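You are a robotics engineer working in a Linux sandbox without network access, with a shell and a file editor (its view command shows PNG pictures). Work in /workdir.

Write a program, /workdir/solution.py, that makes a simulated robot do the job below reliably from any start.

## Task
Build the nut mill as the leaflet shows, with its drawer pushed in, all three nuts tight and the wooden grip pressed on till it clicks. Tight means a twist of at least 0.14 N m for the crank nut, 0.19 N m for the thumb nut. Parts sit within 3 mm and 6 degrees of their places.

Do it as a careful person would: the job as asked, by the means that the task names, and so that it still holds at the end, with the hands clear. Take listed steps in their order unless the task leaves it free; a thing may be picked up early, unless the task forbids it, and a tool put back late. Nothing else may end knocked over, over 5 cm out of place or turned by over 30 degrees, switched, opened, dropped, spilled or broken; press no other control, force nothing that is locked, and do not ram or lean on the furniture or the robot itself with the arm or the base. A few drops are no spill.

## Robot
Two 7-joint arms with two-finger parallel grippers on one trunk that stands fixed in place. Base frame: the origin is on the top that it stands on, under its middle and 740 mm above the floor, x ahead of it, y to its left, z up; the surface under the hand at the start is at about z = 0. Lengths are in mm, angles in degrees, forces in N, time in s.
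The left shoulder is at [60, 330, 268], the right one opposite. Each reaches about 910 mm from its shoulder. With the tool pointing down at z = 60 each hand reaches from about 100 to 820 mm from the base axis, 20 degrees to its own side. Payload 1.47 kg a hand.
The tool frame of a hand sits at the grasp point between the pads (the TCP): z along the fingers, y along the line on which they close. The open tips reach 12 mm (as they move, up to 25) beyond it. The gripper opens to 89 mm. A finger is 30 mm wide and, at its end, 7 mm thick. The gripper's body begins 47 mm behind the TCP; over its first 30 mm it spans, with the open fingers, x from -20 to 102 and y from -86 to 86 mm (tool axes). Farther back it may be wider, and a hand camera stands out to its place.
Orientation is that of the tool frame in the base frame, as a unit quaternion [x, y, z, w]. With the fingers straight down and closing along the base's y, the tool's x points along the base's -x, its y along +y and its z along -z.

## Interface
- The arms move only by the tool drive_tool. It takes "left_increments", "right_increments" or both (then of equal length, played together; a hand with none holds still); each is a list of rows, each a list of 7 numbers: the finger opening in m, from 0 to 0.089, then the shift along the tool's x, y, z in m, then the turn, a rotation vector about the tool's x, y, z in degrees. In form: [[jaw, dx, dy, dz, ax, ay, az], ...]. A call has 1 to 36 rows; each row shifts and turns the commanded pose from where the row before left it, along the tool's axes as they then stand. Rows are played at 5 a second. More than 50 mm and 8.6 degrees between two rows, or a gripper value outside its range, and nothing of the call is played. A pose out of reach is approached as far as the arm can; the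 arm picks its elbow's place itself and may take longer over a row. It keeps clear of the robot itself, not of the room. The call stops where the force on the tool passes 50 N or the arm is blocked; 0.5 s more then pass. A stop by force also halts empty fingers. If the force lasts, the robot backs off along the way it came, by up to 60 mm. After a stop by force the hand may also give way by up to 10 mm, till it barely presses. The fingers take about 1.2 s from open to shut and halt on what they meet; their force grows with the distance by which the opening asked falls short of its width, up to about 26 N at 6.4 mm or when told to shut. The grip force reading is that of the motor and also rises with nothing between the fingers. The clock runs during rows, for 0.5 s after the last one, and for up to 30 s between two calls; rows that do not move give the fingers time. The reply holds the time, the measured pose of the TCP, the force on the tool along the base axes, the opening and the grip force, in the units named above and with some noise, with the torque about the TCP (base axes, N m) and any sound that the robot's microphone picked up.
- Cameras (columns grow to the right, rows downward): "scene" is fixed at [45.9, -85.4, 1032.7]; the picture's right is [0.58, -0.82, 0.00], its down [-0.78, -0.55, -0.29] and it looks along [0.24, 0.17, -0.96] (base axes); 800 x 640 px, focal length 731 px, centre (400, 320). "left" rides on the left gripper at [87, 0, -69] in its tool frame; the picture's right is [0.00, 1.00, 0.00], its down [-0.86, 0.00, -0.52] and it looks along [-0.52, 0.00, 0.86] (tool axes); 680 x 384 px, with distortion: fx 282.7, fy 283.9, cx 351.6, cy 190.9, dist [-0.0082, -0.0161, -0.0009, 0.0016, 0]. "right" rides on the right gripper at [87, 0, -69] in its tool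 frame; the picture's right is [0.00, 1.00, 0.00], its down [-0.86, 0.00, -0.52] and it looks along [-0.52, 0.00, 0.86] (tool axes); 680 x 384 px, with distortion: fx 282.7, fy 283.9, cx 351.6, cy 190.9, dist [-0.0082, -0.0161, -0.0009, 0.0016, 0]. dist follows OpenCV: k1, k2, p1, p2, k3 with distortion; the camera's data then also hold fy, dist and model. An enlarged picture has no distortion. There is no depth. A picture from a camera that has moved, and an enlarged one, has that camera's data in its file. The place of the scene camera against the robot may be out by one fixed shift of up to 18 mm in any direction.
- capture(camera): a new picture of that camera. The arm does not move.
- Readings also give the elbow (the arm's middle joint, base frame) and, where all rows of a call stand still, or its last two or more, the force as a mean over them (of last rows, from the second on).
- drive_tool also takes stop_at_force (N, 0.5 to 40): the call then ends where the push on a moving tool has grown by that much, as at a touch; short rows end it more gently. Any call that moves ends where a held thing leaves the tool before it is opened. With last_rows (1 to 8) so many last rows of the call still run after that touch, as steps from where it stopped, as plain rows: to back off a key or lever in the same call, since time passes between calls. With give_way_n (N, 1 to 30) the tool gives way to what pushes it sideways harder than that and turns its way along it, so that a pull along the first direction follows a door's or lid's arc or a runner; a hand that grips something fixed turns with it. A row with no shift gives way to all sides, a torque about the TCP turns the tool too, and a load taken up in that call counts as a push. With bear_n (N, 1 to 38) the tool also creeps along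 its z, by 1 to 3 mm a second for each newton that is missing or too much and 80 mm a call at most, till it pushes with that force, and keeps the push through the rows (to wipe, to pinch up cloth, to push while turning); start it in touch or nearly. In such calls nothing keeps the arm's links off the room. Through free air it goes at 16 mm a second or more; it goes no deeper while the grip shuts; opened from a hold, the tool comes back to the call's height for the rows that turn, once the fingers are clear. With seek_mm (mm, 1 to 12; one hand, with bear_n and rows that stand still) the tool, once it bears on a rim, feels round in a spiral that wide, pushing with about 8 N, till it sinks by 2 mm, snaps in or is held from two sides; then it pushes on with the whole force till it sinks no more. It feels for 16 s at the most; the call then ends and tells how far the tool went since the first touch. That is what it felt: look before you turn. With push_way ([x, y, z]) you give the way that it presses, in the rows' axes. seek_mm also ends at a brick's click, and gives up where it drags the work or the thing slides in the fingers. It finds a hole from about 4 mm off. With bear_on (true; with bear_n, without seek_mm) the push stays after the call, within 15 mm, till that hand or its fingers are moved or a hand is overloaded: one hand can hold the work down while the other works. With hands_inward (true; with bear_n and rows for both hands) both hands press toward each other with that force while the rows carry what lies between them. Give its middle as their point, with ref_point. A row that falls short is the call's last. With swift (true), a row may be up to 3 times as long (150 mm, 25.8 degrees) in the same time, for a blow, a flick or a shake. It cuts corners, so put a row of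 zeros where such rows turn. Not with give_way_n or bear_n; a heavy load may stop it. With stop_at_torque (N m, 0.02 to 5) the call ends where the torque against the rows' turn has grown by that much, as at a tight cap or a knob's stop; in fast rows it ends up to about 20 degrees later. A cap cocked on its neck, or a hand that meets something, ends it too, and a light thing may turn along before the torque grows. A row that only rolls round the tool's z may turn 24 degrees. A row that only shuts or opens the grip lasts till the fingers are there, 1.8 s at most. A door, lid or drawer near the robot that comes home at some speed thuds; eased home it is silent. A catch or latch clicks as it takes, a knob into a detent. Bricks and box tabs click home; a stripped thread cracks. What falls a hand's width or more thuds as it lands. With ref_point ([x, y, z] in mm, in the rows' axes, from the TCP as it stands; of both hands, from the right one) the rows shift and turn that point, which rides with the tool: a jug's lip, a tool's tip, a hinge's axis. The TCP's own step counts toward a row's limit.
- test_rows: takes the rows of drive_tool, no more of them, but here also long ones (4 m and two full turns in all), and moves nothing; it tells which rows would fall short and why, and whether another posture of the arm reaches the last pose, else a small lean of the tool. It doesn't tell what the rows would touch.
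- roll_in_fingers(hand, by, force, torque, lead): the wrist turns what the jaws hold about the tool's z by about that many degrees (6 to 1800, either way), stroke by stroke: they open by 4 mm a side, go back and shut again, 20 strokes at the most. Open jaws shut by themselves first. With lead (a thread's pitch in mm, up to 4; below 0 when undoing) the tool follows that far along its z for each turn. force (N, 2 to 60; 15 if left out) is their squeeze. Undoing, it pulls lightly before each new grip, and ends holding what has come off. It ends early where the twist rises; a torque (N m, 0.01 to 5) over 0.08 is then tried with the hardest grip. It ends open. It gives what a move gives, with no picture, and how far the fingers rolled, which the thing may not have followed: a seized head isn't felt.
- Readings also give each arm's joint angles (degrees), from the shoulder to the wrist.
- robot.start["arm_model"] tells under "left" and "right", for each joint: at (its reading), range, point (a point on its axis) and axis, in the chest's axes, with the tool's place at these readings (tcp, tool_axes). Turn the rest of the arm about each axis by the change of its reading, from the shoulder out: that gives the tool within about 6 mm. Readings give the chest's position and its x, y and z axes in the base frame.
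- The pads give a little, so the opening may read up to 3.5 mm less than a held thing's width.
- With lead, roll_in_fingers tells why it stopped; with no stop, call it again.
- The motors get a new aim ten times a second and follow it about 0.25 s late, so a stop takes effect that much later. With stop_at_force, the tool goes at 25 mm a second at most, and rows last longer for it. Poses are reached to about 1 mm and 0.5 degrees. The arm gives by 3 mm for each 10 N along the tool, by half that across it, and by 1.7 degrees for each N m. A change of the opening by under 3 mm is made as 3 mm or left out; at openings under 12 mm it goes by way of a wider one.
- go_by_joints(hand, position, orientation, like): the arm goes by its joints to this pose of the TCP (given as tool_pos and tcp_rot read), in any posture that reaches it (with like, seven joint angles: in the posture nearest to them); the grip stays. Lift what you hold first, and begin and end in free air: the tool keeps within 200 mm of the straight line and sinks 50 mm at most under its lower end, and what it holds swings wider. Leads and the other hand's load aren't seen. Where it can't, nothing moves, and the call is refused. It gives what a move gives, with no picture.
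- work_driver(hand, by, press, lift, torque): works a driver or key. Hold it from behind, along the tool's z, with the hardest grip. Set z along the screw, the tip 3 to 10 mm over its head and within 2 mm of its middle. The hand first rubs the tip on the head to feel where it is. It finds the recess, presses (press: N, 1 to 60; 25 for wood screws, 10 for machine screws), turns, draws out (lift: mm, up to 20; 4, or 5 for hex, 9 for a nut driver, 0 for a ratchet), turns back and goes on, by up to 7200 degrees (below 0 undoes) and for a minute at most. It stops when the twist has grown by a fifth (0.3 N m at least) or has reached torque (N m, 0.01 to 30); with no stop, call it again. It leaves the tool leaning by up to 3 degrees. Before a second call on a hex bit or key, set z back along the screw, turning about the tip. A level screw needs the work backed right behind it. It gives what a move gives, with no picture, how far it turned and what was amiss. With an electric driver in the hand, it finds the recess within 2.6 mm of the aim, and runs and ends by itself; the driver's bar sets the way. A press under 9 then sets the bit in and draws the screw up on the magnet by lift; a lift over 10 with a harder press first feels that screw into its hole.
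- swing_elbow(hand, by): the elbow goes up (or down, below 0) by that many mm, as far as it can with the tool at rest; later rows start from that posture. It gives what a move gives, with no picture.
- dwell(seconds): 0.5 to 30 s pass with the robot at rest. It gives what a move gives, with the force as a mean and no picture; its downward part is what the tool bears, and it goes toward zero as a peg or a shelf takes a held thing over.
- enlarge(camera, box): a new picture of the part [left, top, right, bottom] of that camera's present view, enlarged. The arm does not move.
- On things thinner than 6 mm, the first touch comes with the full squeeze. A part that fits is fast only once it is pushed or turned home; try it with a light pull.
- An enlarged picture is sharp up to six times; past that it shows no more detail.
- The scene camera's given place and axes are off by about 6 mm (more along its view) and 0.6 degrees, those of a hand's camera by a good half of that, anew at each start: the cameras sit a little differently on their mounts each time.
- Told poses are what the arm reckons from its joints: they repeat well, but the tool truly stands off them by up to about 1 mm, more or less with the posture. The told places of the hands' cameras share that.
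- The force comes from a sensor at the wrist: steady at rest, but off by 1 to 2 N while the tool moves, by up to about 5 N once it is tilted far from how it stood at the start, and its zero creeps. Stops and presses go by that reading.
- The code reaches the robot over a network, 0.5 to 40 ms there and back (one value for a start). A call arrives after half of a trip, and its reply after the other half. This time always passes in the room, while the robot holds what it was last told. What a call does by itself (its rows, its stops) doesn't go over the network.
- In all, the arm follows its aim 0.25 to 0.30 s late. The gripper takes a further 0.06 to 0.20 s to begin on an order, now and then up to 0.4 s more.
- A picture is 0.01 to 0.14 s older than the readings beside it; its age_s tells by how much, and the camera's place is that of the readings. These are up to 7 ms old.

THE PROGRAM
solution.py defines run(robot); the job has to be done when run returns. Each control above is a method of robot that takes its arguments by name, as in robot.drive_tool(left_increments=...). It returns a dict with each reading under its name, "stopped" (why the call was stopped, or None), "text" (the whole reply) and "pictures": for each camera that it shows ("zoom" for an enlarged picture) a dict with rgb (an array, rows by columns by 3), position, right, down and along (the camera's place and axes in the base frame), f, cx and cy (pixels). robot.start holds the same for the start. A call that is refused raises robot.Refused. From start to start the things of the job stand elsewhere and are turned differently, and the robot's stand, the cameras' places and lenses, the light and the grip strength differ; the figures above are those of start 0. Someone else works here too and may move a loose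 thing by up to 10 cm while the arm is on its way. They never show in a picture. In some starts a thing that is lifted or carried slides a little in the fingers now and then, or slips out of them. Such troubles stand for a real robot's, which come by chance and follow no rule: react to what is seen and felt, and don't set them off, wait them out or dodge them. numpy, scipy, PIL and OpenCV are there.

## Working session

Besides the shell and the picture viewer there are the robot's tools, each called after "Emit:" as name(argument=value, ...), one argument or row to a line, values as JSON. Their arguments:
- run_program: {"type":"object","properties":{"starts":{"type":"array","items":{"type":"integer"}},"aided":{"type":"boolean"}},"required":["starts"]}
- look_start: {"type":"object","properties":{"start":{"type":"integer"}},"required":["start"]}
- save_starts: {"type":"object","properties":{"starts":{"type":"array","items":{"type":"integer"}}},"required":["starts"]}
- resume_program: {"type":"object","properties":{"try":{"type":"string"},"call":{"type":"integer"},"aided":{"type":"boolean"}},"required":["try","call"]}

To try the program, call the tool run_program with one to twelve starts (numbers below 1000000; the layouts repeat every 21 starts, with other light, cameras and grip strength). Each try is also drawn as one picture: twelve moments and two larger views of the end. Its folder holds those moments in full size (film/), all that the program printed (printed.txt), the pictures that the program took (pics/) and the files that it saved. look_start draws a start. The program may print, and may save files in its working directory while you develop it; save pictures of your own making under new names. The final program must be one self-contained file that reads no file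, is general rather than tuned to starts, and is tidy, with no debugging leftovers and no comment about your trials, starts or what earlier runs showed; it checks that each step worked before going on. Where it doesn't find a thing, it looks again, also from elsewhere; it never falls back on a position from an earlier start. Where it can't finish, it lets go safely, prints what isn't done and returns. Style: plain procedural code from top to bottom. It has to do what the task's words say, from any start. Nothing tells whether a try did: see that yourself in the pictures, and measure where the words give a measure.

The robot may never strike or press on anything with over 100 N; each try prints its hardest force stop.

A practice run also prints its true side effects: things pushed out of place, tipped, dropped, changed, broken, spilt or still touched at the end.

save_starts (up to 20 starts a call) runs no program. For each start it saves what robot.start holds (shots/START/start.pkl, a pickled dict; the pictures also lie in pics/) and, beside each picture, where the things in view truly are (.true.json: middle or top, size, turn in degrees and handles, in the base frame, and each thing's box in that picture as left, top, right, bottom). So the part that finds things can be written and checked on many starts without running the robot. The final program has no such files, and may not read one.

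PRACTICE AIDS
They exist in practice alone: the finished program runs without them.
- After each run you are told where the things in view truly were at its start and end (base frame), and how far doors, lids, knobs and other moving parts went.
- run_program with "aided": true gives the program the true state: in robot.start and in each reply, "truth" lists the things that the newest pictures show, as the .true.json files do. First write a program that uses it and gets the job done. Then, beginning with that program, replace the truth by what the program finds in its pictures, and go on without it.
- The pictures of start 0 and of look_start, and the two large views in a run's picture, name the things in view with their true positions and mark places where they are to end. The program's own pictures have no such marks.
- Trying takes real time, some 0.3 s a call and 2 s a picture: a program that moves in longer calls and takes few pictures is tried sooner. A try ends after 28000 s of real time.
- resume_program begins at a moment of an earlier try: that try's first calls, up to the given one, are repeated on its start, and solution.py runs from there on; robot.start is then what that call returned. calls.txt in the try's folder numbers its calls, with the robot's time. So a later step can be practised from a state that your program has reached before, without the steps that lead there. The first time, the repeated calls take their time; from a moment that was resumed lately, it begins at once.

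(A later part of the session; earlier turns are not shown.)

```bash
cd /workdir; cat src/80_steps*
```

```text
# ---------------------------------------------------------------------------------------------
# The steps of the leaflet
# ---------------------------------------------------------------------------------------------

# For each part: where its foot ends in the mill's axes, the height of what it has to pass over,
# and what it is aimed at.
SEATS = {
    'drawer': ((0, -19.5, 10), 85, 'body'),
    'ring': ((0, 0, 63.9), 70, 'body'),
    'shaft': ((0, 0, 57), 88, 'body'),
    'hopper': ((0, 0, 70), 181, 'ring'),
    'spacer 1': ((-POST_X, 0, 64), 146, 'post'),
    'spacer 2': ((POST_X, 0, 64), 146, 'post'),
    'bar': ((0, 0, 124), 181, 'body'),
    'thumb nut 1': ((-POST_X, 0, 134), 146, 'post'),
    'thumb nut 2': ((POST_X, 0, 134), 146, 'post'),
    'bush': ((0, 0, 134), 181, 'tip'),
    'collar': ((0, 0, 144), 181, 'tip'),
    'crank': ((0, 0, 159.5), 181, 'tip'),
    'crank nut': ((0, 0, 170), 181, 'tip'),
    'grip': ((CRANK_THROW, 0, 169), 192, 'pin'),
}
# The things that those guides belong to.
OWNERS = {'body': 'body', 'ring': 'ring', 'post': 'body', 'tip': 'shaft', 'pin': 'crank'}
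# How far above its seat the hand lets a part go: spacers slide the last of the way, beside the
# hopper's rim, and nuts are screwed down.
LET_GO_ABOVE = {'spacer': 13, 'thumb nut': 10, 'crank nut': 7, 'grip': 1}
# The thread's pitch and the twist that a nut is tightened with.
THREADS = {'thumb nut': (1.25, 0.3), 'crank nut': (1.0, 0.23)}
STROKE = 150
NUT_GAPE = 35
CRANK_YAW = -45
REGRIPS = 5
# Shifts and turns that are tried in turn where a part does not go down.
NUDGES = ((0, 0, 0), (0.9, 0, 12), (-0.9, 0, -12), (0, 0.9, 24), (0, -0.9, -24), (0, 0, 36), (0, 0, -36), (0, 0, 45))


def note_built(work, name, pose):
    work['things'][name] = {'on': 'body', 'seat': inverse(pose_of(work, 'body')) @ pose, 'doubt': 0}


def slide_in(work, hand):
    """Carries the held drawer into the slot, as far as the fingers can go; tells whether it got there."""
    before, inside = (pose_of(work, 'body') @ pose @ hold_on(work, 'drawer') for pose in DRAWER_WAY)
    if push_to(work, hand, before, 4) > 2:
        raise RuntimeError('something lies before the slot')
    for aside in (0, 1.2, -1.2, 2.4, -2.4):
        shift = pose_of(work, 'body')[:3, 0] * aside
        settle(work, hand, shifted(before, shift))
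        if has_slid(work, hand, 'drawer'):
            return False
        short = push_to(work, hand, shifted(inside, shift), 6)
        show(work, hand, 'drawer short %.1f' % short)
        if short < 8:
            return True
        go_straight(work, hand, shifted(before, shift), 8)
    raise RuntimeError('the drawer does not enter the slot')


def insert_drawer(work):
    hand = work['builder']
    site_mill(work)
    mill, cloud = pose_of(work, 'body'), obstacles(work, ['drawer'])

    def suits(hold):
        return drawer_hold_suits(work, mill, hold, cloud)

    for _ in range(REGRIPS):
        fetch(work, 'drawer', suits)
        way = [mill @ pose @ hold_on(work, 'drawer') for pose in DRAWER_WAY]
        if not carry_over(work, hand, 'drawer', [shifted(way[0], 75 * UP), *way]):
            raise RuntimeError('there is no way to carry the drawer')
        if not has_slid(work, hand, 'drawer') and slide_in(work, hand):
            check_held(work, hand, 'drawer')
            return let_go(work, hand, 'drawer', pose_of(work, 'drawer'))
        set_down(work, hand, 'drawer', suits)
    raise RuntimeError('the drawer keeps sliding in the fingers')


def push_drawer(work):
    """Pushes the drawer home by its knob."""
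    hand = work['builder']
    for force in (5, 8):
        mill, cloud = pose_of(work, 'body'), obstacles(work)
        work['jaw'][hand] = 0
        starts = [start for y in (-160, -138) for start in ranked(pushing_poses(y), lambda pose: awkwardness(work, hand, mill @ pose, 0, cloud, 50))]
        start = next((pose for pose in starts if travel(work, hand, shifted(mill @ pose, 45 * UP), [mill @ pose])), None)
        if start is None or push_to(work, hand, mill @ start, 4) > 3:
            del work['things']['drawer']
            raise RuntimeError('the fingers do not get before the drawer')
        home = shifted(start, (0, -86 - start[1, 3], 0))
        push_to(work, hand, mill @ home, force)
        show(work, hand, 'pushed ' + P(inverse(mill) @ tool_pose(work, hand)))
        go_straight(work, hand, mill @ shifted(home, (0, -26, 0)), 8)
        note_built(work, 'drawer', mill @ pose_at(SEATS['drawer'][0]))
        rise(work, hand, 100)
        set_jaw(work, hand, 60)
        expect(work, hand, 'body', 5, 2.5)
        if not measure(work, hand, 'drawer', 8):
            break
        log('   drawer at', P(work['things']['drawer']['seat']))
        if abs(work['things']['drawer']['seat'][1, 3] - SEATS['drawer'][0][1]) < 2:
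            return
    del work['things']['drawer']
    raise RuntimeError('the drawer is not seen all the way in')


def in_slot(work):
    """Whether the drawer has entered its slot; one that is seen nowhere is looked for there."""
    if 'drawer' not in work['things']:
        return True
    pose = inverse(pose_of(work, 'body')) @ pose_of(work, 'drawer')
    return abs(pose[0, 3]) < 8 and -112 < pose[1, 3] < 0 and abs(yaw_of(pose)) < 15


def fit_drawer(work):
    if not in_slot(work):
        insert_drawer(work)
    note_built(work, 'drawer', pose_of(work, 'body') @ DRAWER_WAY[1])
    push_drawer(work)
    work['kept free'] = np.zeros((0, 4))


def base_for(work, name):
    """The axes that the part's seat is told in, as far as they are known now."""
    owner = pose_of(work, OWNERS[SEATS[name][2]])
    return flat_pose(*owner[:2, 3], 0, yaw_of(owner))


def seats_for(work, name):
    """The poses in which the part may sit."""
    yaws = {'bar': (0, 180), 'crank': (0, 90, 180, 270)}.get(name, ANY_WAY)
    return [base_for(work, name) @ flat_pose(*SEATS[name][0], yaw) for yaw in yaws]


def guide_of(work, name):
    """The shape and the pose of what the part is aimed at, and the things that may hide it."""
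    place, _, guide = SEATS[name]
    if guide == 'body':
        return form_of(work, 'body'), pose_of(work, 'body'), neighbours(work, 'body')
    others = [(shape_of(other), pose_of(work, other)) for other in (*riders(work, 'body'), name) if other != OWNERS[guide]]
    return SHAPES[guide], pose_of(work, OWNERS[guide]) @ flat_pose(place[0] * (guide == 'post'), 0), others


def peek_poses(work, hand, name, over):
    """Poses near the given one from which the hand's camera sees the guide past the held part, the best first."""
    form, pose, others = guide_of(work, name)
    fingers, in_hand = shape(finger_blocks(opening_of(work, hand))), work['things'][name]['in hand']
    others, cloud = [thing for thing in others if thing[0] is not shape_of(name)], obstacles(work)

    def cost(tool):
        view = dict(camera_of(work, hand, tool), screens=[(fingers, tool), (shape_of(name), tool @ in_hand)])
        shown = len(visible_edges(form, pose, view, others)[0]) + 1
        strain = awkwardness(work, hand, tool, opening_of(work, hand), cloud, load=load_of(work, hand))
        # The crank sags, so the height of its pin is in doubt.
        slant = angle_between(view['pose'][:3, 3] - middle_of(form, pose), UP) * (name == 'grip')
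        return np.linalg.norm(tool[:3, 3] - over[:3, 3]) / 130 - np.log(shown) + strain / 5 + slant / 15

    ahead = np.cross(UP, over[:3, 1])
    return ranked([shifted(over, up * UP + aside * over[:3, 1] - back * ahead)
                   for up in (6, 40, 95) for aside in (0, 30, -30) for back in (0, 60, 120)], cost)


def aim(work, hand, name):
    """Measures where the part has to go."""
    guide = SEATS[name][2]
    if guide == 'body':
        return expect(work, hand, guide, 4, 2.5)
    form, rough, others = guide_of(work, name)
    reach, swing = 8 if guide == 'pin' else 4, 20 * (name == 'crank')
    views = [look(work, hand, corners(form, rough, reach + 5))]
    pose, match = find_near(form, rough, views, reach, swing, others, LEVEL_PLAY * (1, 1, 1, 1, 1, swing / 10))
    log('   aim', guide, P(pose), 'moved', (pose - rough)[:3, 3], '%.1f' % wrap(yaw_of(pose) - yaw_of(rough)), '%.2f' % match)
    if match < 0.2:
        raise RuntimeError(f'the {OWNERS[guide]} is not where it was')
    note_pose(work, OWNERS[guide], pose @ inverse(rough) @ pose_of(work, OWNERS[guide]))


def carry_over(work, hand, name, way):
    """Brings the held part to the first pose of its way, and measures its guide; tells whether it could."""
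    if not any(travel(work, hand, pose, way) for pose in peek_poses(work, hand, name, way[0])[:2]):
        return False
    log('   peek', way[0][:3, :3].T @ (tool_pose(work, hand) - way[0])[:3, 3])
    aim(work, hand, name)
    return travel(work, hand, way[0], way[1:])


def lower_onto(work, hand, name, seat, height):
    """Lowers the held part, feeling for its seat; gives the seat, or None if the part has to be gripped anew."""
    low, cloud, clear = LET_GO_ABOVE.get(kind_of(name), 0), obstacles(work), seat[2, 3] + height
    for x, y, yaw in NUDGES if name == 'crank' else NUDGES[:5]:
        turn, slid = turned((0, 0, yaw * (name == 'crank'))), has_slid(work, hand, name)
        goal = seat @ pose_at((x, y, low)) @ turn @ hold_on(work, name)
        if slid and ('nut' in name or not fits(work, hand, goal, opening_of(work, hand) + 9, cloud)):
            break
        settle(work, hand, shifted(goal, (height - low) * UP))
        short = push_to(work, hand, shifted(goal, -2 * UP * (kind_of(name) != 'spacer')), 4 if 'nut' in name or name == 'grip' else 7) - 2
        show(work, hand, 'down %s short %.1f' % (name, short))
        check_held(work, hand, name)
        if short < 2:
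            return seat @ turn
        height = low + short + 3
        rise(work, hand, 3)
    rise(work, hand, clear - pose_of(work, name)[2, 3])
    return None


def stroke_from(pose):
    """The poses through which the tool turns in a stroke at a nut."""
    return [pose @ turned((0, 0, angle)) for angle in (0, STROKE / 2, STROKE)]


def put_on(work, name):
    """Fetches a part and lowers it onto its seat, still holding it; gives the seat."""
    hand, ((_, _, z), top, _) = work['builder'], SEATS[name]
    low, height = LET_GO_ABOVE.get(kind_of(name), 0), top + 10 - z
    cloud = obstacles(work, [name])

    def at_seat(seat, hold):
        return stroke_from(shifted(seat @ hold, low * UP))[:3 if 'nut' in name else 1]

    def cost(seat, hold):
        later = min(fork_cost(work, seat, cloud), 10) if name == 'crank' else 0
        return later + max(awkwardness(work, hand, pose, gape_for(name, hold), cloud, height - low) for pose in at_seat(seat, hold))

    def suits(hold):
        return any(np.isfinite(cost(seat, hold)) for seat in seats_for(work, name))

    for _ in range(REGRIPS):
        fetch(work, name, suits)
        work['tried'].add(name)
        hold, base = hold_on(work, name), base_for(work, name)
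        for seat in ranked(seats_for(work, name), partial(cost, hold=hold))[:6]:
            if carry_over(work, hand, name, [shifted(seat @ hold, height * UP), *at_seat(seat, hold)]):
                reached = lower_onto(work, hand, name, base_for(work, name) @ inverse(base) @ seat, height)
                if reached is not None:
                    return reached
                break
        set_down(work, hand, name, suits)
    raise RuntimeError(f'the {name} does not get to its seat')


def seen_seated(work, hand, name, seat):
    """The part's pose on or above its seat, if the hand's camera shows it there."""
    form, others = shape_of(name), things_near(work, seat[:3, 3], name)
    views = [look(work, hand, corners(form, seat, 12))]
    shifts = [z * UP + aside * tool_pose(work, hand)[:3, 1] for z in np.arange(-3, 14, 0.5) for aside in np.arange(-2, 2.1, 0.5)]
    pose = sweep(form, [seat], views, np.array(shifts), 0.7, others)[0]
    play = np.array([0.3, 0.3, 1, 4, 4, 4] if name == 'crank' else [0.3, 0.3, 1, 0, 0, 0])
    pose, match = fit(form, pose, views, play, others=others)
    log('   seated', name, (pose - seat)[:3, 3], 'tilt %.1f' % tilt_of(pose), '%.2f' % match, '%.2f' % colour_match(kind_of(name), pose, views))
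    return pose if match * colour_match(kind_of(name), pose, views) > 0.2 else None


def find_on_mill(work, name, seats):
    """Looks for the part on those seats, from where the builder is and then from other sides."""
    hand = work['builder']
    out = bearing(pose_of(work, 'body')[:3, 3] - work['shoulder'][hand])
    for roll in (None, 0, 100, -100):
        for seat in seats:
            if roll is None or go_to_see(work, hand, corners(shape_of(name), seat), out + roll, (0, 0, 60)):
                pose = seen_seated(work, hand, name, seat)
                if pose is not None:
                    return pose
    work['things'].pop(name, None)
    raise RuntimeError(f'the {name} is not to be seen')


def lost_on_the_way(work, name):
    """Whether the part has been in the builder's hand and is now seen nowhere on the table."""
    return name in work['tried'] and name not in work['things']


def fit_part(work, name):
    hand = work['builder']
    if name == 'grip':
        find_crank(work)
        note_pose(work, 'crank', flat_pose(*pose_of(work, 'crank')[:2, 3], 158, yaw_of(pose_of(work, 'crank'))))
    seats = seats_for(work, name)[:4 if name == 'crank' else 1]
    if not lost_on_the_way(work, name):
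        seats = [put_on(work, name)]
        let_go(work, hand, name, seats[0])
    pose = find_on_mill(work, name, seats)
    if pose[2, 3] > seats[0][2, 3] + 2.5:
        note_pose(work, name, pose)
        raise RuntimeError(f'the {name} stands too high')
    note_built(work, name, pose if name == 'crank' else seats[0])


def hold_crank(work):
    """Sets the helper's fingers on both sides of the crank's pin, so that the shaft cannot turn."""
    helper, cloud = other_hand(work['builder']), obstacles(work, ['crank'])
    work['jaw'][helper] = 26
    for _, pose in forks(work, pose_of(work, 'crank'), cloud):
        if travel(work, helper, pose @ pose_at((0, 0, -50)), [pose]):
            settle(work, helper, pose @ pose_at((0, 0, -40)), 0.5)
            short = push_to(work, helper, pose, 4)
            show(work, helper, 'fork short %.1f' % short)
            if short < 6:
                return set_jaw(work, helper, 13)
            go_straight(work, helper, pose @ pose_at((0, 0, -50)))
    raise RuntimeError('the crank cannot be held')


def release_crank(work):
    helper = other_hand(work['builder'])
    set_jaw(work, helper, 26)
    go_straight(work, helper, tool_pose(work, helper) @ pose_at((0, 0, -50)))
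    park(work, helper)


def screw_down(work, name):
    """Turns the nut under the builder's fingers till it is tight."""
    hand, (pitch, torque) = work['builder'], THREADS[kind_of(name)]
    start, lowest = tool_pose(work, hand), (pose_of(work, name) @ upright_holds(name, 0)[0])[2, 3]
    for _ in range(32):
        stopped = call(work, 'roll_in_fingers', hand=hand, by=STROKE, lead=pitch, torque=torque)['stopped']
        work['jaw'][hand] = opening_of(work, hand)
        show(work, hand, 'rolled %s' % joints_of(work, hand))
        if stopped:
            break
        start[2, 3] = max(tool_pose(work, hand)[2, 3], lowest)
        settle(work, hand, start, 0.6)
    pose = seen_seated(work, hand, name, pose_of(work, name))
    if pose is None:
        del work['things'][name]
        raise RuntimeError(f'the {name} is not seen on its thread')
    if 'rose to the torque' not in (stopped or '') or pose[2, 3] > SEATS[name][0][2] + 2:
        raise RuntimeError(f'the {name} does not get down and tight')


def find_crank(work):
    """Looks which way the crank points."""
    hand, form, others = work['builder'], SHAPES['crank'], neighbours(work, 'crank')
    hub = pose_of(work, 'crank')[:3, 3]
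    out, circle = bearing(hub - work['shoulder'][hand]), hub + rim(95, 20)[:, :3]
    for roll in (0, 100, -100):
        if go_to_see(work, hand, circle, out + roll, (-50, 0, 80)):
            views = [look(work, hand, circle)]
            poses = [flat_pose(*hub, yaw) @ turned((0, sag, 0)) for yaw in range(0, 360, 3) for sag in (0, 6)]
            pose = sweep(form, poses, views, level_grid(3, 1.5), 1.5, others)[0]
            pose, match = fit(form, pose, views, np.array([0.5, 0.5, 0.5, 1, 1, 2]), others=others)
            log('   crank', P(pose), '%.2f' % match)
            if match * colour_match('crank', pose, views) > 0.2:
                turn = flat_pose(*hub, yaw_of(pose)) @ inverse(flat_pose(*hub, yaw_of(pose_of(work, 'crank'))))
                for name in ('shaft', 'grip') if built(work, 'grip') else ('shaft',):
                    note_pose(work, name, turn @ pose_of(work, name))
                return note_pose(work, 'crank', pose)
    raise RuntimeError('the crank is not to be seen')


def turn_crank(work, turn):
    """Turns the crank by its grip, or by its pin as long as that is bare."""
    hand, crank = work['builder'], pose_of(work, 'crank')
    tips, width = (188, 26) if built(work, 'grip') else (174, 8)
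    spots = [carry(flat_pose(*crank[:2, 3], 0, yaw_of(crank) + angle), (CRANK_THROW, 0, tips))
             for angle in np.linspace(0, turn, int(abs(turn) / 4) + 2)]
    cloud, opening = obstacles(work, ['grip', 'crank']), width + 12
    arcs = [[holding_pose(spot, width, heading, 0) for spot in spots] for heading in ANY_WAY]
    work['jaw'][hand] = opening
    for arc in ranked(arcs, lambda arc: max(awkwardness(work, hand, pose, opening, cloud) for pose in arc[::4] + arc[-1:]))[:4]:
        if travel(work, hand, shifted(arc[0], 45 * UP), arc[::4] + arc[-1:]):
            if push_to(work, hand, arc[0], 4) > 3:
                raise RuntimeError('something is in the way of the fingers at the crank')
            set_jaw(work, hand, 0)
            stopped = drive(work, hand, arc[1:] + arc[-1:], stop_at_force=12)
            show(work, hand, 'turned %.0f %s' % (turn, stopped))
            set_jaw(work, hand, opening)
            rise(work, hand, 50)
            return find_crank(work)
    raise RuntimeError('there is no way to turn the crank')


def ready_crank(work):
    """Turns the crank to where the helper can hold it, unless it stands well and has not been tried there."""
    find_crank(work)
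    cloud, crank = obstacles(work, PARTS), pose_of(work, 'crank')

    def cost(turn):
        bother = abs(turn) / 200 if turn else 3 if built(work, 'crank nut') else -2.5
        return fork_cost(work, flat_pose(*crank[:2, 3], 0, yaw_of(crank) + turn), cloud) + bother

    turn = min(sorted(range(-180, 180, 20), key=abs), key=cost)
    if turn:
        turn_crank(work, turn)


def return_to_nut(work, name):
    """Sets the open fingers round a nut that stands on its thread."""
    hand = work['builder']
    strokes, cloud = [stroke_from(pose_of(work, name) @ hold) for hold in upright_holds(name, 0)], obstacles(work, [name])
    work['jaw'][hand] = NUT_GAPE
    strokes = ranked(strokes, lambda stroke: max(awkwardness(work, hand, pose, NUT_GAPE, cloud, 45) for pose in stroke))
    if not any(travel(work, hand, shifted(stroke[0], 45 * UP), stroke) for stroke in strokes[:4]):
        raise RuntimeError(f'there is no way to the {name}')
    push_to(work, hand, shifted(tool_pose(work, hand), -41 * UP), 4)


def fit_nut(work, name):
    hand = work['builder']
    if lost_on_the_way(work, name):
        seats = seats_for(work, name)[:1]
        find_on_mill(work, name, seats)
        note_built(work, name, seats[0])
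    if name == 'crank nut':
        ready_crank(work)
    if built(work, name):
        return_to_nut(work, name)
    else:
        note_built(work, name, put_on(work, name))
    try:
        if name == 'crank nut':
            hold_crank(work)
        screw_down(work, name)
    finally:
        set_jaw(work, hand, NUT_GAPE)
        rise(work, hand, 45)
        if opening_of(work, other_hand(hand)) < 20:
            release_crank(work)


def over_grip(work, hand, opening, z):
    """Brings the finger tips above the grip; gives the pose that has them at height z."""
    work['jaw'][hand] = opening
    cloud, spot = obstacles(work, ['grip']), (*pose_of(work, 'grip')[:2, 3], z)
    poses = [holding_pose(spot, opening, heading, 0) for heading in ANY_WAY]
    for pose in ranked(poses, lambda pose: awkwardness(work, hand, pose, opening, cloud, 40))[:4]:
        if travel(work, hand, shifted(pose, (228 - z) * UP), [pose]):
            return pose
    raise RuntimeError('there is no way to the grip')


def press_grip(work):
    """Presses on the grip's head till it clicks; the arm and the crank give a good way under that."""
    hand = work['builder']
    for force in (16, 24, 32):
        pose = over_grip(work, hand, 0, 194)
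        work['heard'] = ''
        short = push_to(work, hand, shifted(pose, -force * UP), force)
        show(work, hand, 'pressed %.1f' % short)
        rise(work, hand, 40)
        if 'snap' in work['heard']:
            return
    raise RuntimeError('the grip does not click')


def point_crank(work):
    """Turns the crank to where the leaflet shows it."""
    find_crank(work)
    for _ in range(4):
        turn = wrap(yaw_of(pose_of(work, 'body')) + CRANK_YAW - yaw_of(pose_of(work, 'crank')))
        if abs(turn) < 2:
            return
        turn_crank(work, turn)
    raise RuntimeError('the crank does not stay where it is turned to')


STEPS = [('fitting the drawer', fit_drawer)]
STEPS += [(f'fitting the {name}', partial(fit_nut if 'nut' in name else fit_part, name=name)) for name in PARTS[1:]]
STEPS += [('pressing the grip on', press_grip), ('turning the crank to its place', point_crank)]


def make_safe(work):
    """Lifts the hands clear, and leaves what they hold on the table."""
    for hand in HANDS:
        if tool_pose(work, hand)[2, 3] < 250:
            push_to(work, hand, shifted(tool_pose(work, hand), 70 * UP), 15)
    for hand in HANDS:
        name = held_by(work, hand)
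        if name:
            has_slid(work, hand, name)
            set_down(work, hand, name)


def attempt(work, step, *arguments):
    """Does a step and tells whether it worked."""
    try:
        step(work, *arguments)
        return True
    except Exception as mishap:
        print(f'At {work["readings"]["time"]:.0f} s: {mishap}.')
        log('MISHAP', mishap if isinstance(mishap, RuntimeError) else traceback.format_exc())
        checkpoint(work, 'mishap%d' % work['calls'])
        return False


def run(robot):
    work, done, tries = begin(robot), 0, 0
    while done < len(STEPS) and tries < 5:
        tries += 1
        if attempt(work, survey):
            while done < len(STEPS) and attempt(work, STEPS[done][1]):
                done, tries = done + 1, 1
                checkpoint(work, 'step%d' % done)
        attempt(work, make_safe)
    for hand in HANDS:
        attempt(work, park, hand)
    print('Not done: ' + ', '.join(what for what, _ in STEPS[done:]) if done < len(STEPS) else 'The nut mill is built.')
```

```bash
cd /workdir; cat src/30_fitting* src/35_colours* src/50_looking*
```

```text
# ---------------------------------------------------------------------------------------------
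# Fitting shapes to pictures
# ---------------------------------------------------------------------------------------------

def project(view, points):
    """Pixels and depths of points."""
    q = (np.asarray(points, float) - view['pose'][:3, 3]) @ view['pose'][:3, :3]
    depth = np.maximum(q[..., 2], 1e-3)
    return view['centre'] + view['f'] * q[..., :2] / depth[..., None], depth


def onto_level(view, pixels, z=0):
    """Where the rays of pixels meet the level z."""
    flat = (np.asarray(pixels, float) - view['centre']) / view['f']
    rays = np.concatenate([flat, np.ones_like(flat[..., :1])], -1) @ view['pose'][:3, :3].T
    eye = view['pose'][:3, 3]
    return eye + rays * (z - eye[2]) / np.minimum(rays[..., 2:], -1e-3)


def in_picture(view, pixels, border=2):
    size = np.array(view['rgb'].shape[1::-1])
    return ((pixels >= border) & (pixels <= size - 1 - border)).all(-1)


def sample(image, pixels):
    """Image values at an array (rows by columns by 2) of pixels."""
    grid = np.ascontiguousarray(pixels, np.float32)
    return cv2.remap(image, grid, None, cv2.INTER_LINEAR, borderMode=cv2.BORDER_REPLICATE)


def cropped(view, points):
    """The part of the view that holds the points."""
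    pixels, size = project(view, points)[0], np.array(view['rgb'].shape[1::-1])
    (x0, y0), (x1, y1) = (pixels.min(0) - 12).clip(0, size - 9).astype(int), (pixels.max(0) + 12).clip(9, size).astype(int)
    return dict(view, rgb=view['rgb'][y0:y1, x0:x1], centre=view['centre'] - (x0, y0), slopes={}, colours=None)


def slopes(view, blur):
    """The picture's colour gradient as a tensor (xx, xy, yy), in contrast per edge."""
    blur = 2 ** (round(2 * np.log2(max(blur, 1))) / 2)
    if blur not in view['slopes']:
        tone = cv2.GaussianBlur(np.sqrt(view['rgb'] / view['light'] + 0.01).astype(np.float32), (0, 0), blur)
        tone = 2.5 * tone - 1.5 * tone.mean(2, keepdims=True)
        gx, gy = (cv2.Scharr(tone, -1, *d) * np.float32(2.5 * blur / 32) for d in ((1, 0), (0, 1)))
        view['slopes'][blur] = np.dstack([(gx * gx).mean(2), (gx * gy).mean(2), (gy * gy).mean(2)])
    return view['slopes'][blur]


def edge_strength(view, pixels, normals, blur):
    """Contrast across edges, from 0 to 1; pixels has a row for each normal."""
    xx, xy, yy = np.moveaxis(sample(slopes(view, blur), pixels), -1, 0)
    nx, ny = normals[:, :1], normals[:, 1:]
    across = (xx * nx * nx + 2 * xy * nx * ny + yy * ny * ny).clip(0)
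    return (np.sqrt(across) - 1.5 * np.sqrt((xx + yy - across).clip(0))).clip(0)


def visible_edges(form, pose, view, others=()):
    """The shape's edge points that the view shows, with their pixels, normals and depths."""
    eye = view['pose'][:3, 3]
    members = [(form, pose)] + [(part, pose @ seat) for part, seat in form.get('fitted', ())]
    edges = [(np.vstack([part['edges'], *outlines(part, carry(inverse(at), eye))]), at) for part, at in members]
    points = np.vstack([carry(at, some[:, :3]) for some, at in edges])
    tangents = np.vstack([some[:, 3:] @ at[:3, :3].T for some, at in edges])
    pixels, depth = project(view, points)
    along = (project(view, points + 0.1 * tangents)[0] - pixels) * depth[:, None] / view['f']
    length = np.linalg.norm(along, axis=1)
    keep = in_picture(view, pixels, 4) & (length > 0.02) & (depth > 20)
    keep[keep] = ~hidden(points[keep], eye, [*members, *others])
    keep[keep] = ~hidden(points[keep], eye, view['screens'], -1.5)
    return points[keep], pixels[keep], along[keep, ::-1] * [1, -1] / length[keep, None], depth[keep]


def edge_misses(form, pose, view, span, others=()):
    """For each edge point: itself, the way in space across it, the picture's offset, a weight, a pixel's size."""
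    points, pixels, normals, depth = visible_edges(form, pose, view, others)
    if len(points) < 3:
        return np.zeros((0, 3)), np.zeros((0, 3)), *np.zeros((3, 0))
    scale = view['f'] / depth
    span = max(span, 2 / np.median(scale))
    steps = np.linspace(-1.5 * span, 1.5 * span, 37)
    probes = pixels[:, None] + steps[:, None] * (normals * scale[:, None])[:, None]
    strength = edge_strength(view, probes, normals, span * np.median(scale) / 8)
    left, mid, right = strength[:, :-2], strength[:, 1:-1], strength[:, 2:]
    worth = ((mid > left) & (mid >= right)) * mid / (mid + 0.06) * np.exp(-(steps[1:-1] / span) ** 2)
    pick = np.arange(len(points)), worth.argmax(1)
    bend = np.minimum(left[pick] - 2 * mid[pick] + right[pick], -1e-9)
    offset = steps[1:-1][pick[1]] + (steps[1] - steps[0]) * ((left[pick] - right[pick]) / (2 * bend)).clip(-1, 1)
    slant = (normals * (pixels - view['centre'])).sum(1) / view['f']
    weight = (worth[pick] > 0) * mid[pick] ** 2 / (mid[pick] ** 2 + 0.03 ** 2)
    return points, np.c_[normals, -slant] @ view['pose'][:3, :3].T, offset, weight, 1 / scale


def fit(form, pose, views, play, spans=(2, 1, 0.6, 0.4, 0.3), others=()):
    """Draws the shape onto the pictures' edges.

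    play tells how far it may shift along and turn about the base's axes (six standard deviations).
    Gives the pose and the share of its edges that the pictures bear out.
    """
    play, moved, match = np.maximum(play, 1e-4), np.zeros(6), 0.0
    for span in spans:
        points, ways, offset, weight, pixel = map(np.concatenate, zip(*(
            edge_misses(form, pose, view, span, others) for view in views)))
        if len(points) < 12:
            return pose, 0.0
        rates = np.c_[ways, np.radians(np.cross(points - pose[:3, 3], ways))]
        step, miss = robust_step(rates, offset, weight, max(span, np.median(pixel)), play, moved)
        moved += step
        pose = pose_at(pose[:3, 3] + step[:3], spin(step[3:]) @ pose[:3, :3])
        match = np.mean(weight * np.exp(-(miss / np.hypot(0.3, 0.7 * pixel)) ** 2))
    return pose, match


def robust_step(rates, offset, weight, span, play, moved):
    """Least squares that discounts stray edges and leans on the play; gives the step and what is left."""
    step = np.zeros(len(play))
    for width in (span, span / 2, span / 3, span / 3):
        trust = weight / (1 + ((offset - rates @ step) / width) ** 2) ** 2 * 300 / len(offset)
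        step = np.linalg.solve(rates.T @ (trust[:, None] * rates) + np.diag(play ** -2.0),
                               rates.T @ (trust * offset) - moved / play ** 2)
    return step, offset - rates @ step


def sweep(form, poses, views, shifts, grain, others=()):
    """The best of the poses, each tried at all the shifts (about grain apart), and its score."""
    best, found = -1.0, poses[0]
    for pose in poses:
        total, count = np.zeros(len(shifts)), 8
        for view in views:
            points, _, normals, depth = visible_edges(form, pose, view, others)
            if len(points) > 8:
                some = slice(None, None, len(points) // 200 + 1)
                pixels = project(view, points[some, None] + shifts)[0]
                strength = edge_strength(view, pixels, normals[some], 0.6 * grain * view['f'] / np.median(depth))
                total += (strength / (strength + 0.06) * in_picture(view, pixels)).sum(0)
                count += len(pixels)
        if total.max() / count > best:
            best, found = total.max() / count, shifted(pose, shifts[total.argmax()])
    return found, best


def level_grid(reach, grain):
    steps = np.arange(-round(reach / grain), round(reach / grain) + 1) * grain
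    return np.array([(x, y, 0) for x in steps for y in steps if np.hypot(x, y) <= reach + grain / 2], float)


# ---------------------------------------------------------------------------------------------
# Colours
# ---------------------------------------------------------------------------------------------

TABLE, PALE, GREEN, RED, WOOD, BRASS, DARK = range(7)
TABLE_RGB = np.array([0.65, 0.82, 0.97])
# Red and blue over green, as logarithms, for all colours but the last.
HUES = np.array([(-0.22, 0.16), (0, 0), (-0.4, -0.17), (0.8, -0.05), (0.3, -0.35), (0.15, -0.8)], np.float32)
COLOUR_OF = {'body': GREEN, 'drawer': WOOD, 'ring': DARK, 'shaft': DARK, 'hopper': BRASS, 'spacer': DARK,
             'bar': GREEN, 'thumb nut': BRASS, 'bush': PALE, 'collar': PALE, 'crank': RED, 'crank nut': DARK,
             'grip': WOOD, 'board': WOOD, 'leaflet': PALE}


def light_in(rgb):
    """What white looks like in a picture, told from the blue table in it."""
    tones = np.log(cv2.blur(rgb, (5, 5))[::4, ::4].reshape(-1, 3) + 1.0)
    tones = tones[tones[:, 1] > 3.4]
    hues = tones - tones[:, 1:2]
    table = hues[:, 2] > np.percentile(hues[:, 2], 88)
    for _ in range(4):
        table = np.linalg.norm(hues - np.median(hues[table], 0), axis=1) < 0.08
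    return (np.exp(np.median(tones[table], 0)) / TABLE_RGB).astype(np.float32)


def colours(view):
    """The colour of each pixel."""
    if view.get('colours') is None:
        red, green, blue = np.moveaxis(np.log(cv2.GaussianBlur(view['rgb'] / view['light'], (0, 0), 0.7) + 0.03), -1, 0)
        nearest = np.argmin([(red - green - u) ** 2 + (blue - green - v) ** 2 for u, v in HUES], 0)
        dark = (green < -0.85) & (nearest <= PALE) | (green < -2.3)
        view['colours'] = np.where(dark, DARK, nearest).astype(np.uint8)
    return view['colours']


def silhouette(view, things, margin=0):
    """The pixels that the (shape, pose) pairs cover, grown by a margin."""
    mask = np.zeros(view['rgb'].shape[:2], np.uint8)
    for form, pose in things:
        for solid in form['solids']:
            if 'outer' in solid:
                points = np.vstack([rim(r + margin, z + dz, *solid['axis'])[::3, :3]
                                    for r, z in solid['outer'] for dz in (-margin, margin)])
                points = carry(pose, points)
            else:
                points = corners(solid, pose, margin)
            pixels, depth = project(view, points)
            if (depth > 5).sum() > 2:
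                cv2.fillConvexPoly(mask, cv2.convexHull(pixels[depth > 5].round().astype(np.int32)), 1)
    return mask > 0


def pick_out(view, image, points, outside):
    """The image's pixels at the points; those that the view misses get the outside value."""
    pixels, depth = project(view, points)
    inside = in_picture(view, pixels, 0) & (depth > 20)
    columns, rows = np.moveaxis(np.where(inside[..., None], pixels + 0.5, 0).astype(int), -1, 0)
    return np.where(inside, image[rows, columns], outside)
# ---------------------------------------------------------------------------------------------
# Looking with the hands' cameras
# ---------------------------------------------------------------------------------------------

LEVEL_PLAY = np.array([1, 1, 0, 0, 0, 1.0])


def camera_axes(picture):
    return Rotation.from_matrix(np.array([picture[key] for key in ('right', 'down', 'along')]).T).as_matrix()


def camera_of(work, hand, pose):
    """The hand's camera with the tool at that pose, as a view."""
    picture = work['robot'].start['pictures'][hand]
    return {'pose': pose @ work['mount'][hand] @ work['lens'][hand], 'f': picture['f'], 'rgb': picture['rgb'],
            'centre': np.array([picture['cx'], picture['cy']])}


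def enlarged(work, hand, box):
    """A part of the hand camera's picture, as a view."""
    pose = tool_pose(work, hand)
    picture = call(work, 'enlarge', camera=hand, box=[int(value) for value in box])['pictures']['zoom']
    stand = pose_at(pose[:3, 3], camera_axes(picture))
    fingers = shape(finger_blocks(opening_of(work, hand)))
    return {'rgb': picture['rgb'], 'f': picture['f'], 'centre': np.array([picture['cx'], picture['cy']]) - 0.5,
            'hand': hand, 'stand': stand, 'pose': stand @ work['lens'][hand], 'slopes': {},
            'light': work['light'][hand], 'screens': [(fingers, pose)]}


def look(work, hand, points):
    """A view from the hand's camera, enlarged to the points."""
    camera = camera_of(work, hand, tool_pose(work, hand))
    size = np.array(camera['rgb'].shape[1::-1])
    pixels = project(camera, points)[0].clip(0, size)
    share = np.clip(((np.ptp(pixels, axis=0) + 12) / size).max(), 1 / 6, 1)
    corner = np.clip((pixels.min(0) + pixels.max(0) - share * size) / 2, 0, size * (1 - share))
    return enlarged(work, hand, (*corner, *corner + share * size))


def lens_matrix(view):
    return np.array([[view['f'], 0, view['centre'][0]], [0, view['f'], view['centre'][1]], [0, 0, 1]])


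def joined(whole, quarters):
    """The whole view at twice its size, with the enlarged quarters laid over it."""
    view = dict(whole, f=2 * whole['f'], centre=2 * whole['centre'] + 0.5, rgb=cv2.resize(whole['rgb'], None, fx=2, fy=2))
    for quarter in quarters:
        warp = lens_matrix(view) @ view['pose'][:3, :3].T @ quarter['pose'][:3, :3] @ np.linalg.inv(lens_matrix(quarter))
        cv2.warpPerspective(quarter['rgb'], warp, view['rgb'].shape[1::-1], view['rgb'], borderMode=cv2.BORDER_TRANSPARENT)
    return view


def look_wide(work, hand):
    """All that the hand's camera shows, in detail."""
    height, width = work['robot'].start['pictures'][hand]['rgb'].shape[:2]
    boxes = np.array([(x, y, x + 0.54, y + 0.54) for y in (0, 0.46) for x in (0, 0.46)]) * (width, height, width, height)
    return joined(enlarged(work, hand, (0, 0, width, height)), [enlarged(work, hand, box) for box in boxes])


def find_near(form, pose, views, reach, swing=0, others=(), play=LEVEL_PLAY):
    """Fits a shape that is at most reach and swing (about the vertical) from the pose."""
    poses = [pose_at(pose[:3, 3], spin((0, 0, yaw)) @ pose[:3, :3]) for yaw in spread(-swing, swing, 2.5)]
    grain = max(0.5, reach / 10)
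    pose = sweep(form, poses, views, level_grid(reach, grain), grain, others)[0]
    return fit(form, pose, views, play * 2, (2 * grain, 1, 0.6, 0.4, 0.3), others)


def calibrate(work, hand, names, views):
    """Finds how the camera sits on the hand, from views of some things from several sides."""
    views, marks, weights = [view for view in views if view['hand'] == hand], [], []
    for number, name in enumerate(names):
        form, rough, others = form_of(work, name), pose_of(work, name), neighbours(work, name)
        for view in views:
            view = cropped(view, corners(form, rough, 15))
            if len(visible_edges(form, rough, view, others)[0]) > len(form['edges']) / 5:
                pose, match = find_near(form, rough, [view], 18, 2.5, others, np.array([2, 2, 2, 0.3, 0.3, 2]))
                points, ways, offset, weight, pixel = edge_misses(form, pose, view, 0.4, others)
                sights = points + ways * offset[:, None] - view['pose'][:3, 3]
                planes = ways - sights * ((ways * sights).sum(1) / (sights * sights).sum(1))[:, None]
                marks.append((number, view['stand'], carry(inverse(pose), points), planes @ view['pose'][:3, :3]))
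                weights.append(weight * (match > 0.2) / np.hypot(0.7, pixel) ** 2)
    if len(marks) < 3:
        return False

    def guess(x):
        poses = [pose_of(work, name) for name in names]
        return (work['lens'][hand] @ pose_at(x[:3], spin(x[3:6])),
                [shifted(pose, (dx, dy, 0)) @ turned((0, 0, yaw)) for pose, (dx, dy, yaw) in zip(poses, x[6:].reshape(-1, 3))])

    def misses(x):
        lens, poses = guess(x)
        return np.concatenate([(carry(inverse(stand @ lens) @ poses[number], points) * planes).sum(1)
                               for number, stand, points, planes in marks])

    play = np.array([3, 3, 3, 0.15, 0.15, 0.15] + [0.3 + 10 * work['things'][name]['doubt'] for name in names for _ in range(3)])
    x = np.zeros(len(play))
    for span in (24, 10, 4, 1.5, 0.8):
        rates = np.array([misses(x) - misses(x + 0.01 * way) for way in np.eye(len(x))]).T / 0.01
        x += robust_step(rates, misses(x), np.concatenate(weights), span, play, x)[0]
    work['lens'][hand], poses = guess(x)
    for name, pose in zip(names, poses):
        note_pose(work, name, pose)
    for view in views:
        view['pose'] = view['stand'] @ work['lens'][hand]
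    return True


def measure(work, hand, name, reach=6, swing=0, least=0.16):
    """Looks at a standing thing from where the hand is and corrects its pose; tells whether it is there."""
    kind, form, rough, others = kind_of(name), form_of(work, name), pose_of(work, name), neighbours(work, name)
    views = [look(work, hand, corners(form, rough, reach + 10))]
    swing *= kind not in ROUND or tilt_of(rough) % 179 > 30
    play = np.array([1, 1, 1, 2, 2, 2]) if name == 'crank' else LEVEL_PLAY * (1, 1, 1, 1, 1, swing > 0)
    offers = []
    for start in [rough, half_turned(kind, rough)] if name == 'drawer' and not built(work, name) else [rough]:
        pose, match = find_near(form, start, views, reach, swing, others, play)
        offers.append((match * (built(work, name) or colour_match(kind, pose, views)), pose))
    score, pose = max(offers, key=lambda offer: offer[0])
    log('   measure', name, P(pose), 'moved', (pose - rough)[:3, 3], '%.1f' % wrap(yaw_of(pose) - yaw_of(rough)), 'score', ['%.2f' % o[0] for o in offers])
    if score > least:
        note_pose(work, name, pose)
    return score > least


def expect(work, hand, name, reach=5, swing=0):
    if not measure(work, hand, name, reach, swing):
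        raise RuntimeError(f'the {name} is not where it was')


def note_held(work, hand, name):
    """Notes where the part sits between the fingers that have just shut on it, and how it looks there."""
    form, tool, pose = shape_of(name), tool_pose(work, hand), pose_of(work, name)
    view = look(work, hand, corners(form, pose, 12))
    pose, match = fit(form, pose, [view], np.array([0.4, 0.4, 0.2, 0.3, 0.3, 0.7]))
    log('   held', name, tool[:3, :3].T @ (pose - pose_of(work, name))[:3, 3], '%.2f' % match)
    points, ways, offset, weight, _ = edge_misses(form, pose, view, 0.6)
    points = points + ways * (offset / (ways * ways).sum(1))[:, None]
    tangents = np.cross(ways, points - view['pose'][:3, 3])
    edges = np.c_[carry(inverse(pose), points), tangents / np.linalg.norm(tangents, axis=1)[:, None] @ pose[:3, :3]]
    work['things'][name].update({'in hand': inverse(tool) @ pose, 'looks': dict(form, solids=[], edges=edges[weight > 0.4])})


def has_slid(work, hand, name):
    """Tells whether the part has moved between the fingers, and notes where it is then."""
    forms, rough, tool = (work['things'][name]['looks'], shape_of(name)), pose_of(work, name), tool_pose(work, hand)
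    views = [look(work, hand, corners(forms[0], rough, 12))]
    pads = tool @ pose_at((0, 0, finger_reach(opening_of(work, hand)) - 7))
    slips = [pads @ turned((0, angle, 0)) @ inverse(pads) @ rough for angle in range(-15, 16, 3)]
    offers = [fit(forms[0], rough, views, np.full(6, 0.4), (0.8, 0.5, 0.3))[0]]
    for form in forms:
        for reach in (5, 10):
            pose = sweep(form, slips, views, level_grid(reach, 0.7)[:, (0, 2, 1)] @ tool[:3, :3].T, 0.7)[0]
            offers.append(fit(form, pose, views, np.full(6, 2.0), (1, 0.6, 0.4, 0.3))[0])

    def way(pose):
        return np.linalg.norm(corners(forms[0], pose) - corners(forms[0], rough), axis=1).mean()

    def worth(pose):
        return sum(fit(form, pose, views, np.full(6, 0.03), (0.3,))[1] for form in forms) - 0.1 * (way(pose) > 1) - way(pose) / 50

    pose = max(offers, key=worth)
    log('   slid?', name, tool[:3, :3].T @ (middle_of(forms[0], pose) - middle_of(forms[0], rough)), tool[:3, :3].T @ spin_of(pose[:3, :3] @ rough[:3, :3].T), ['%.2f' % worth(p) for p in offers], truth_of(work, name))
    if way(pose) > 1:
        work['things'][name]['in hand'] = inverse(tool) @ pose
    return way(pose) > 1


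def check_held(work, hand, name):
    if opening_of(work, hand) < 4:
        del work['things'][name]
        raise RuntimeError(f'the {name} is not in the fingers')
```

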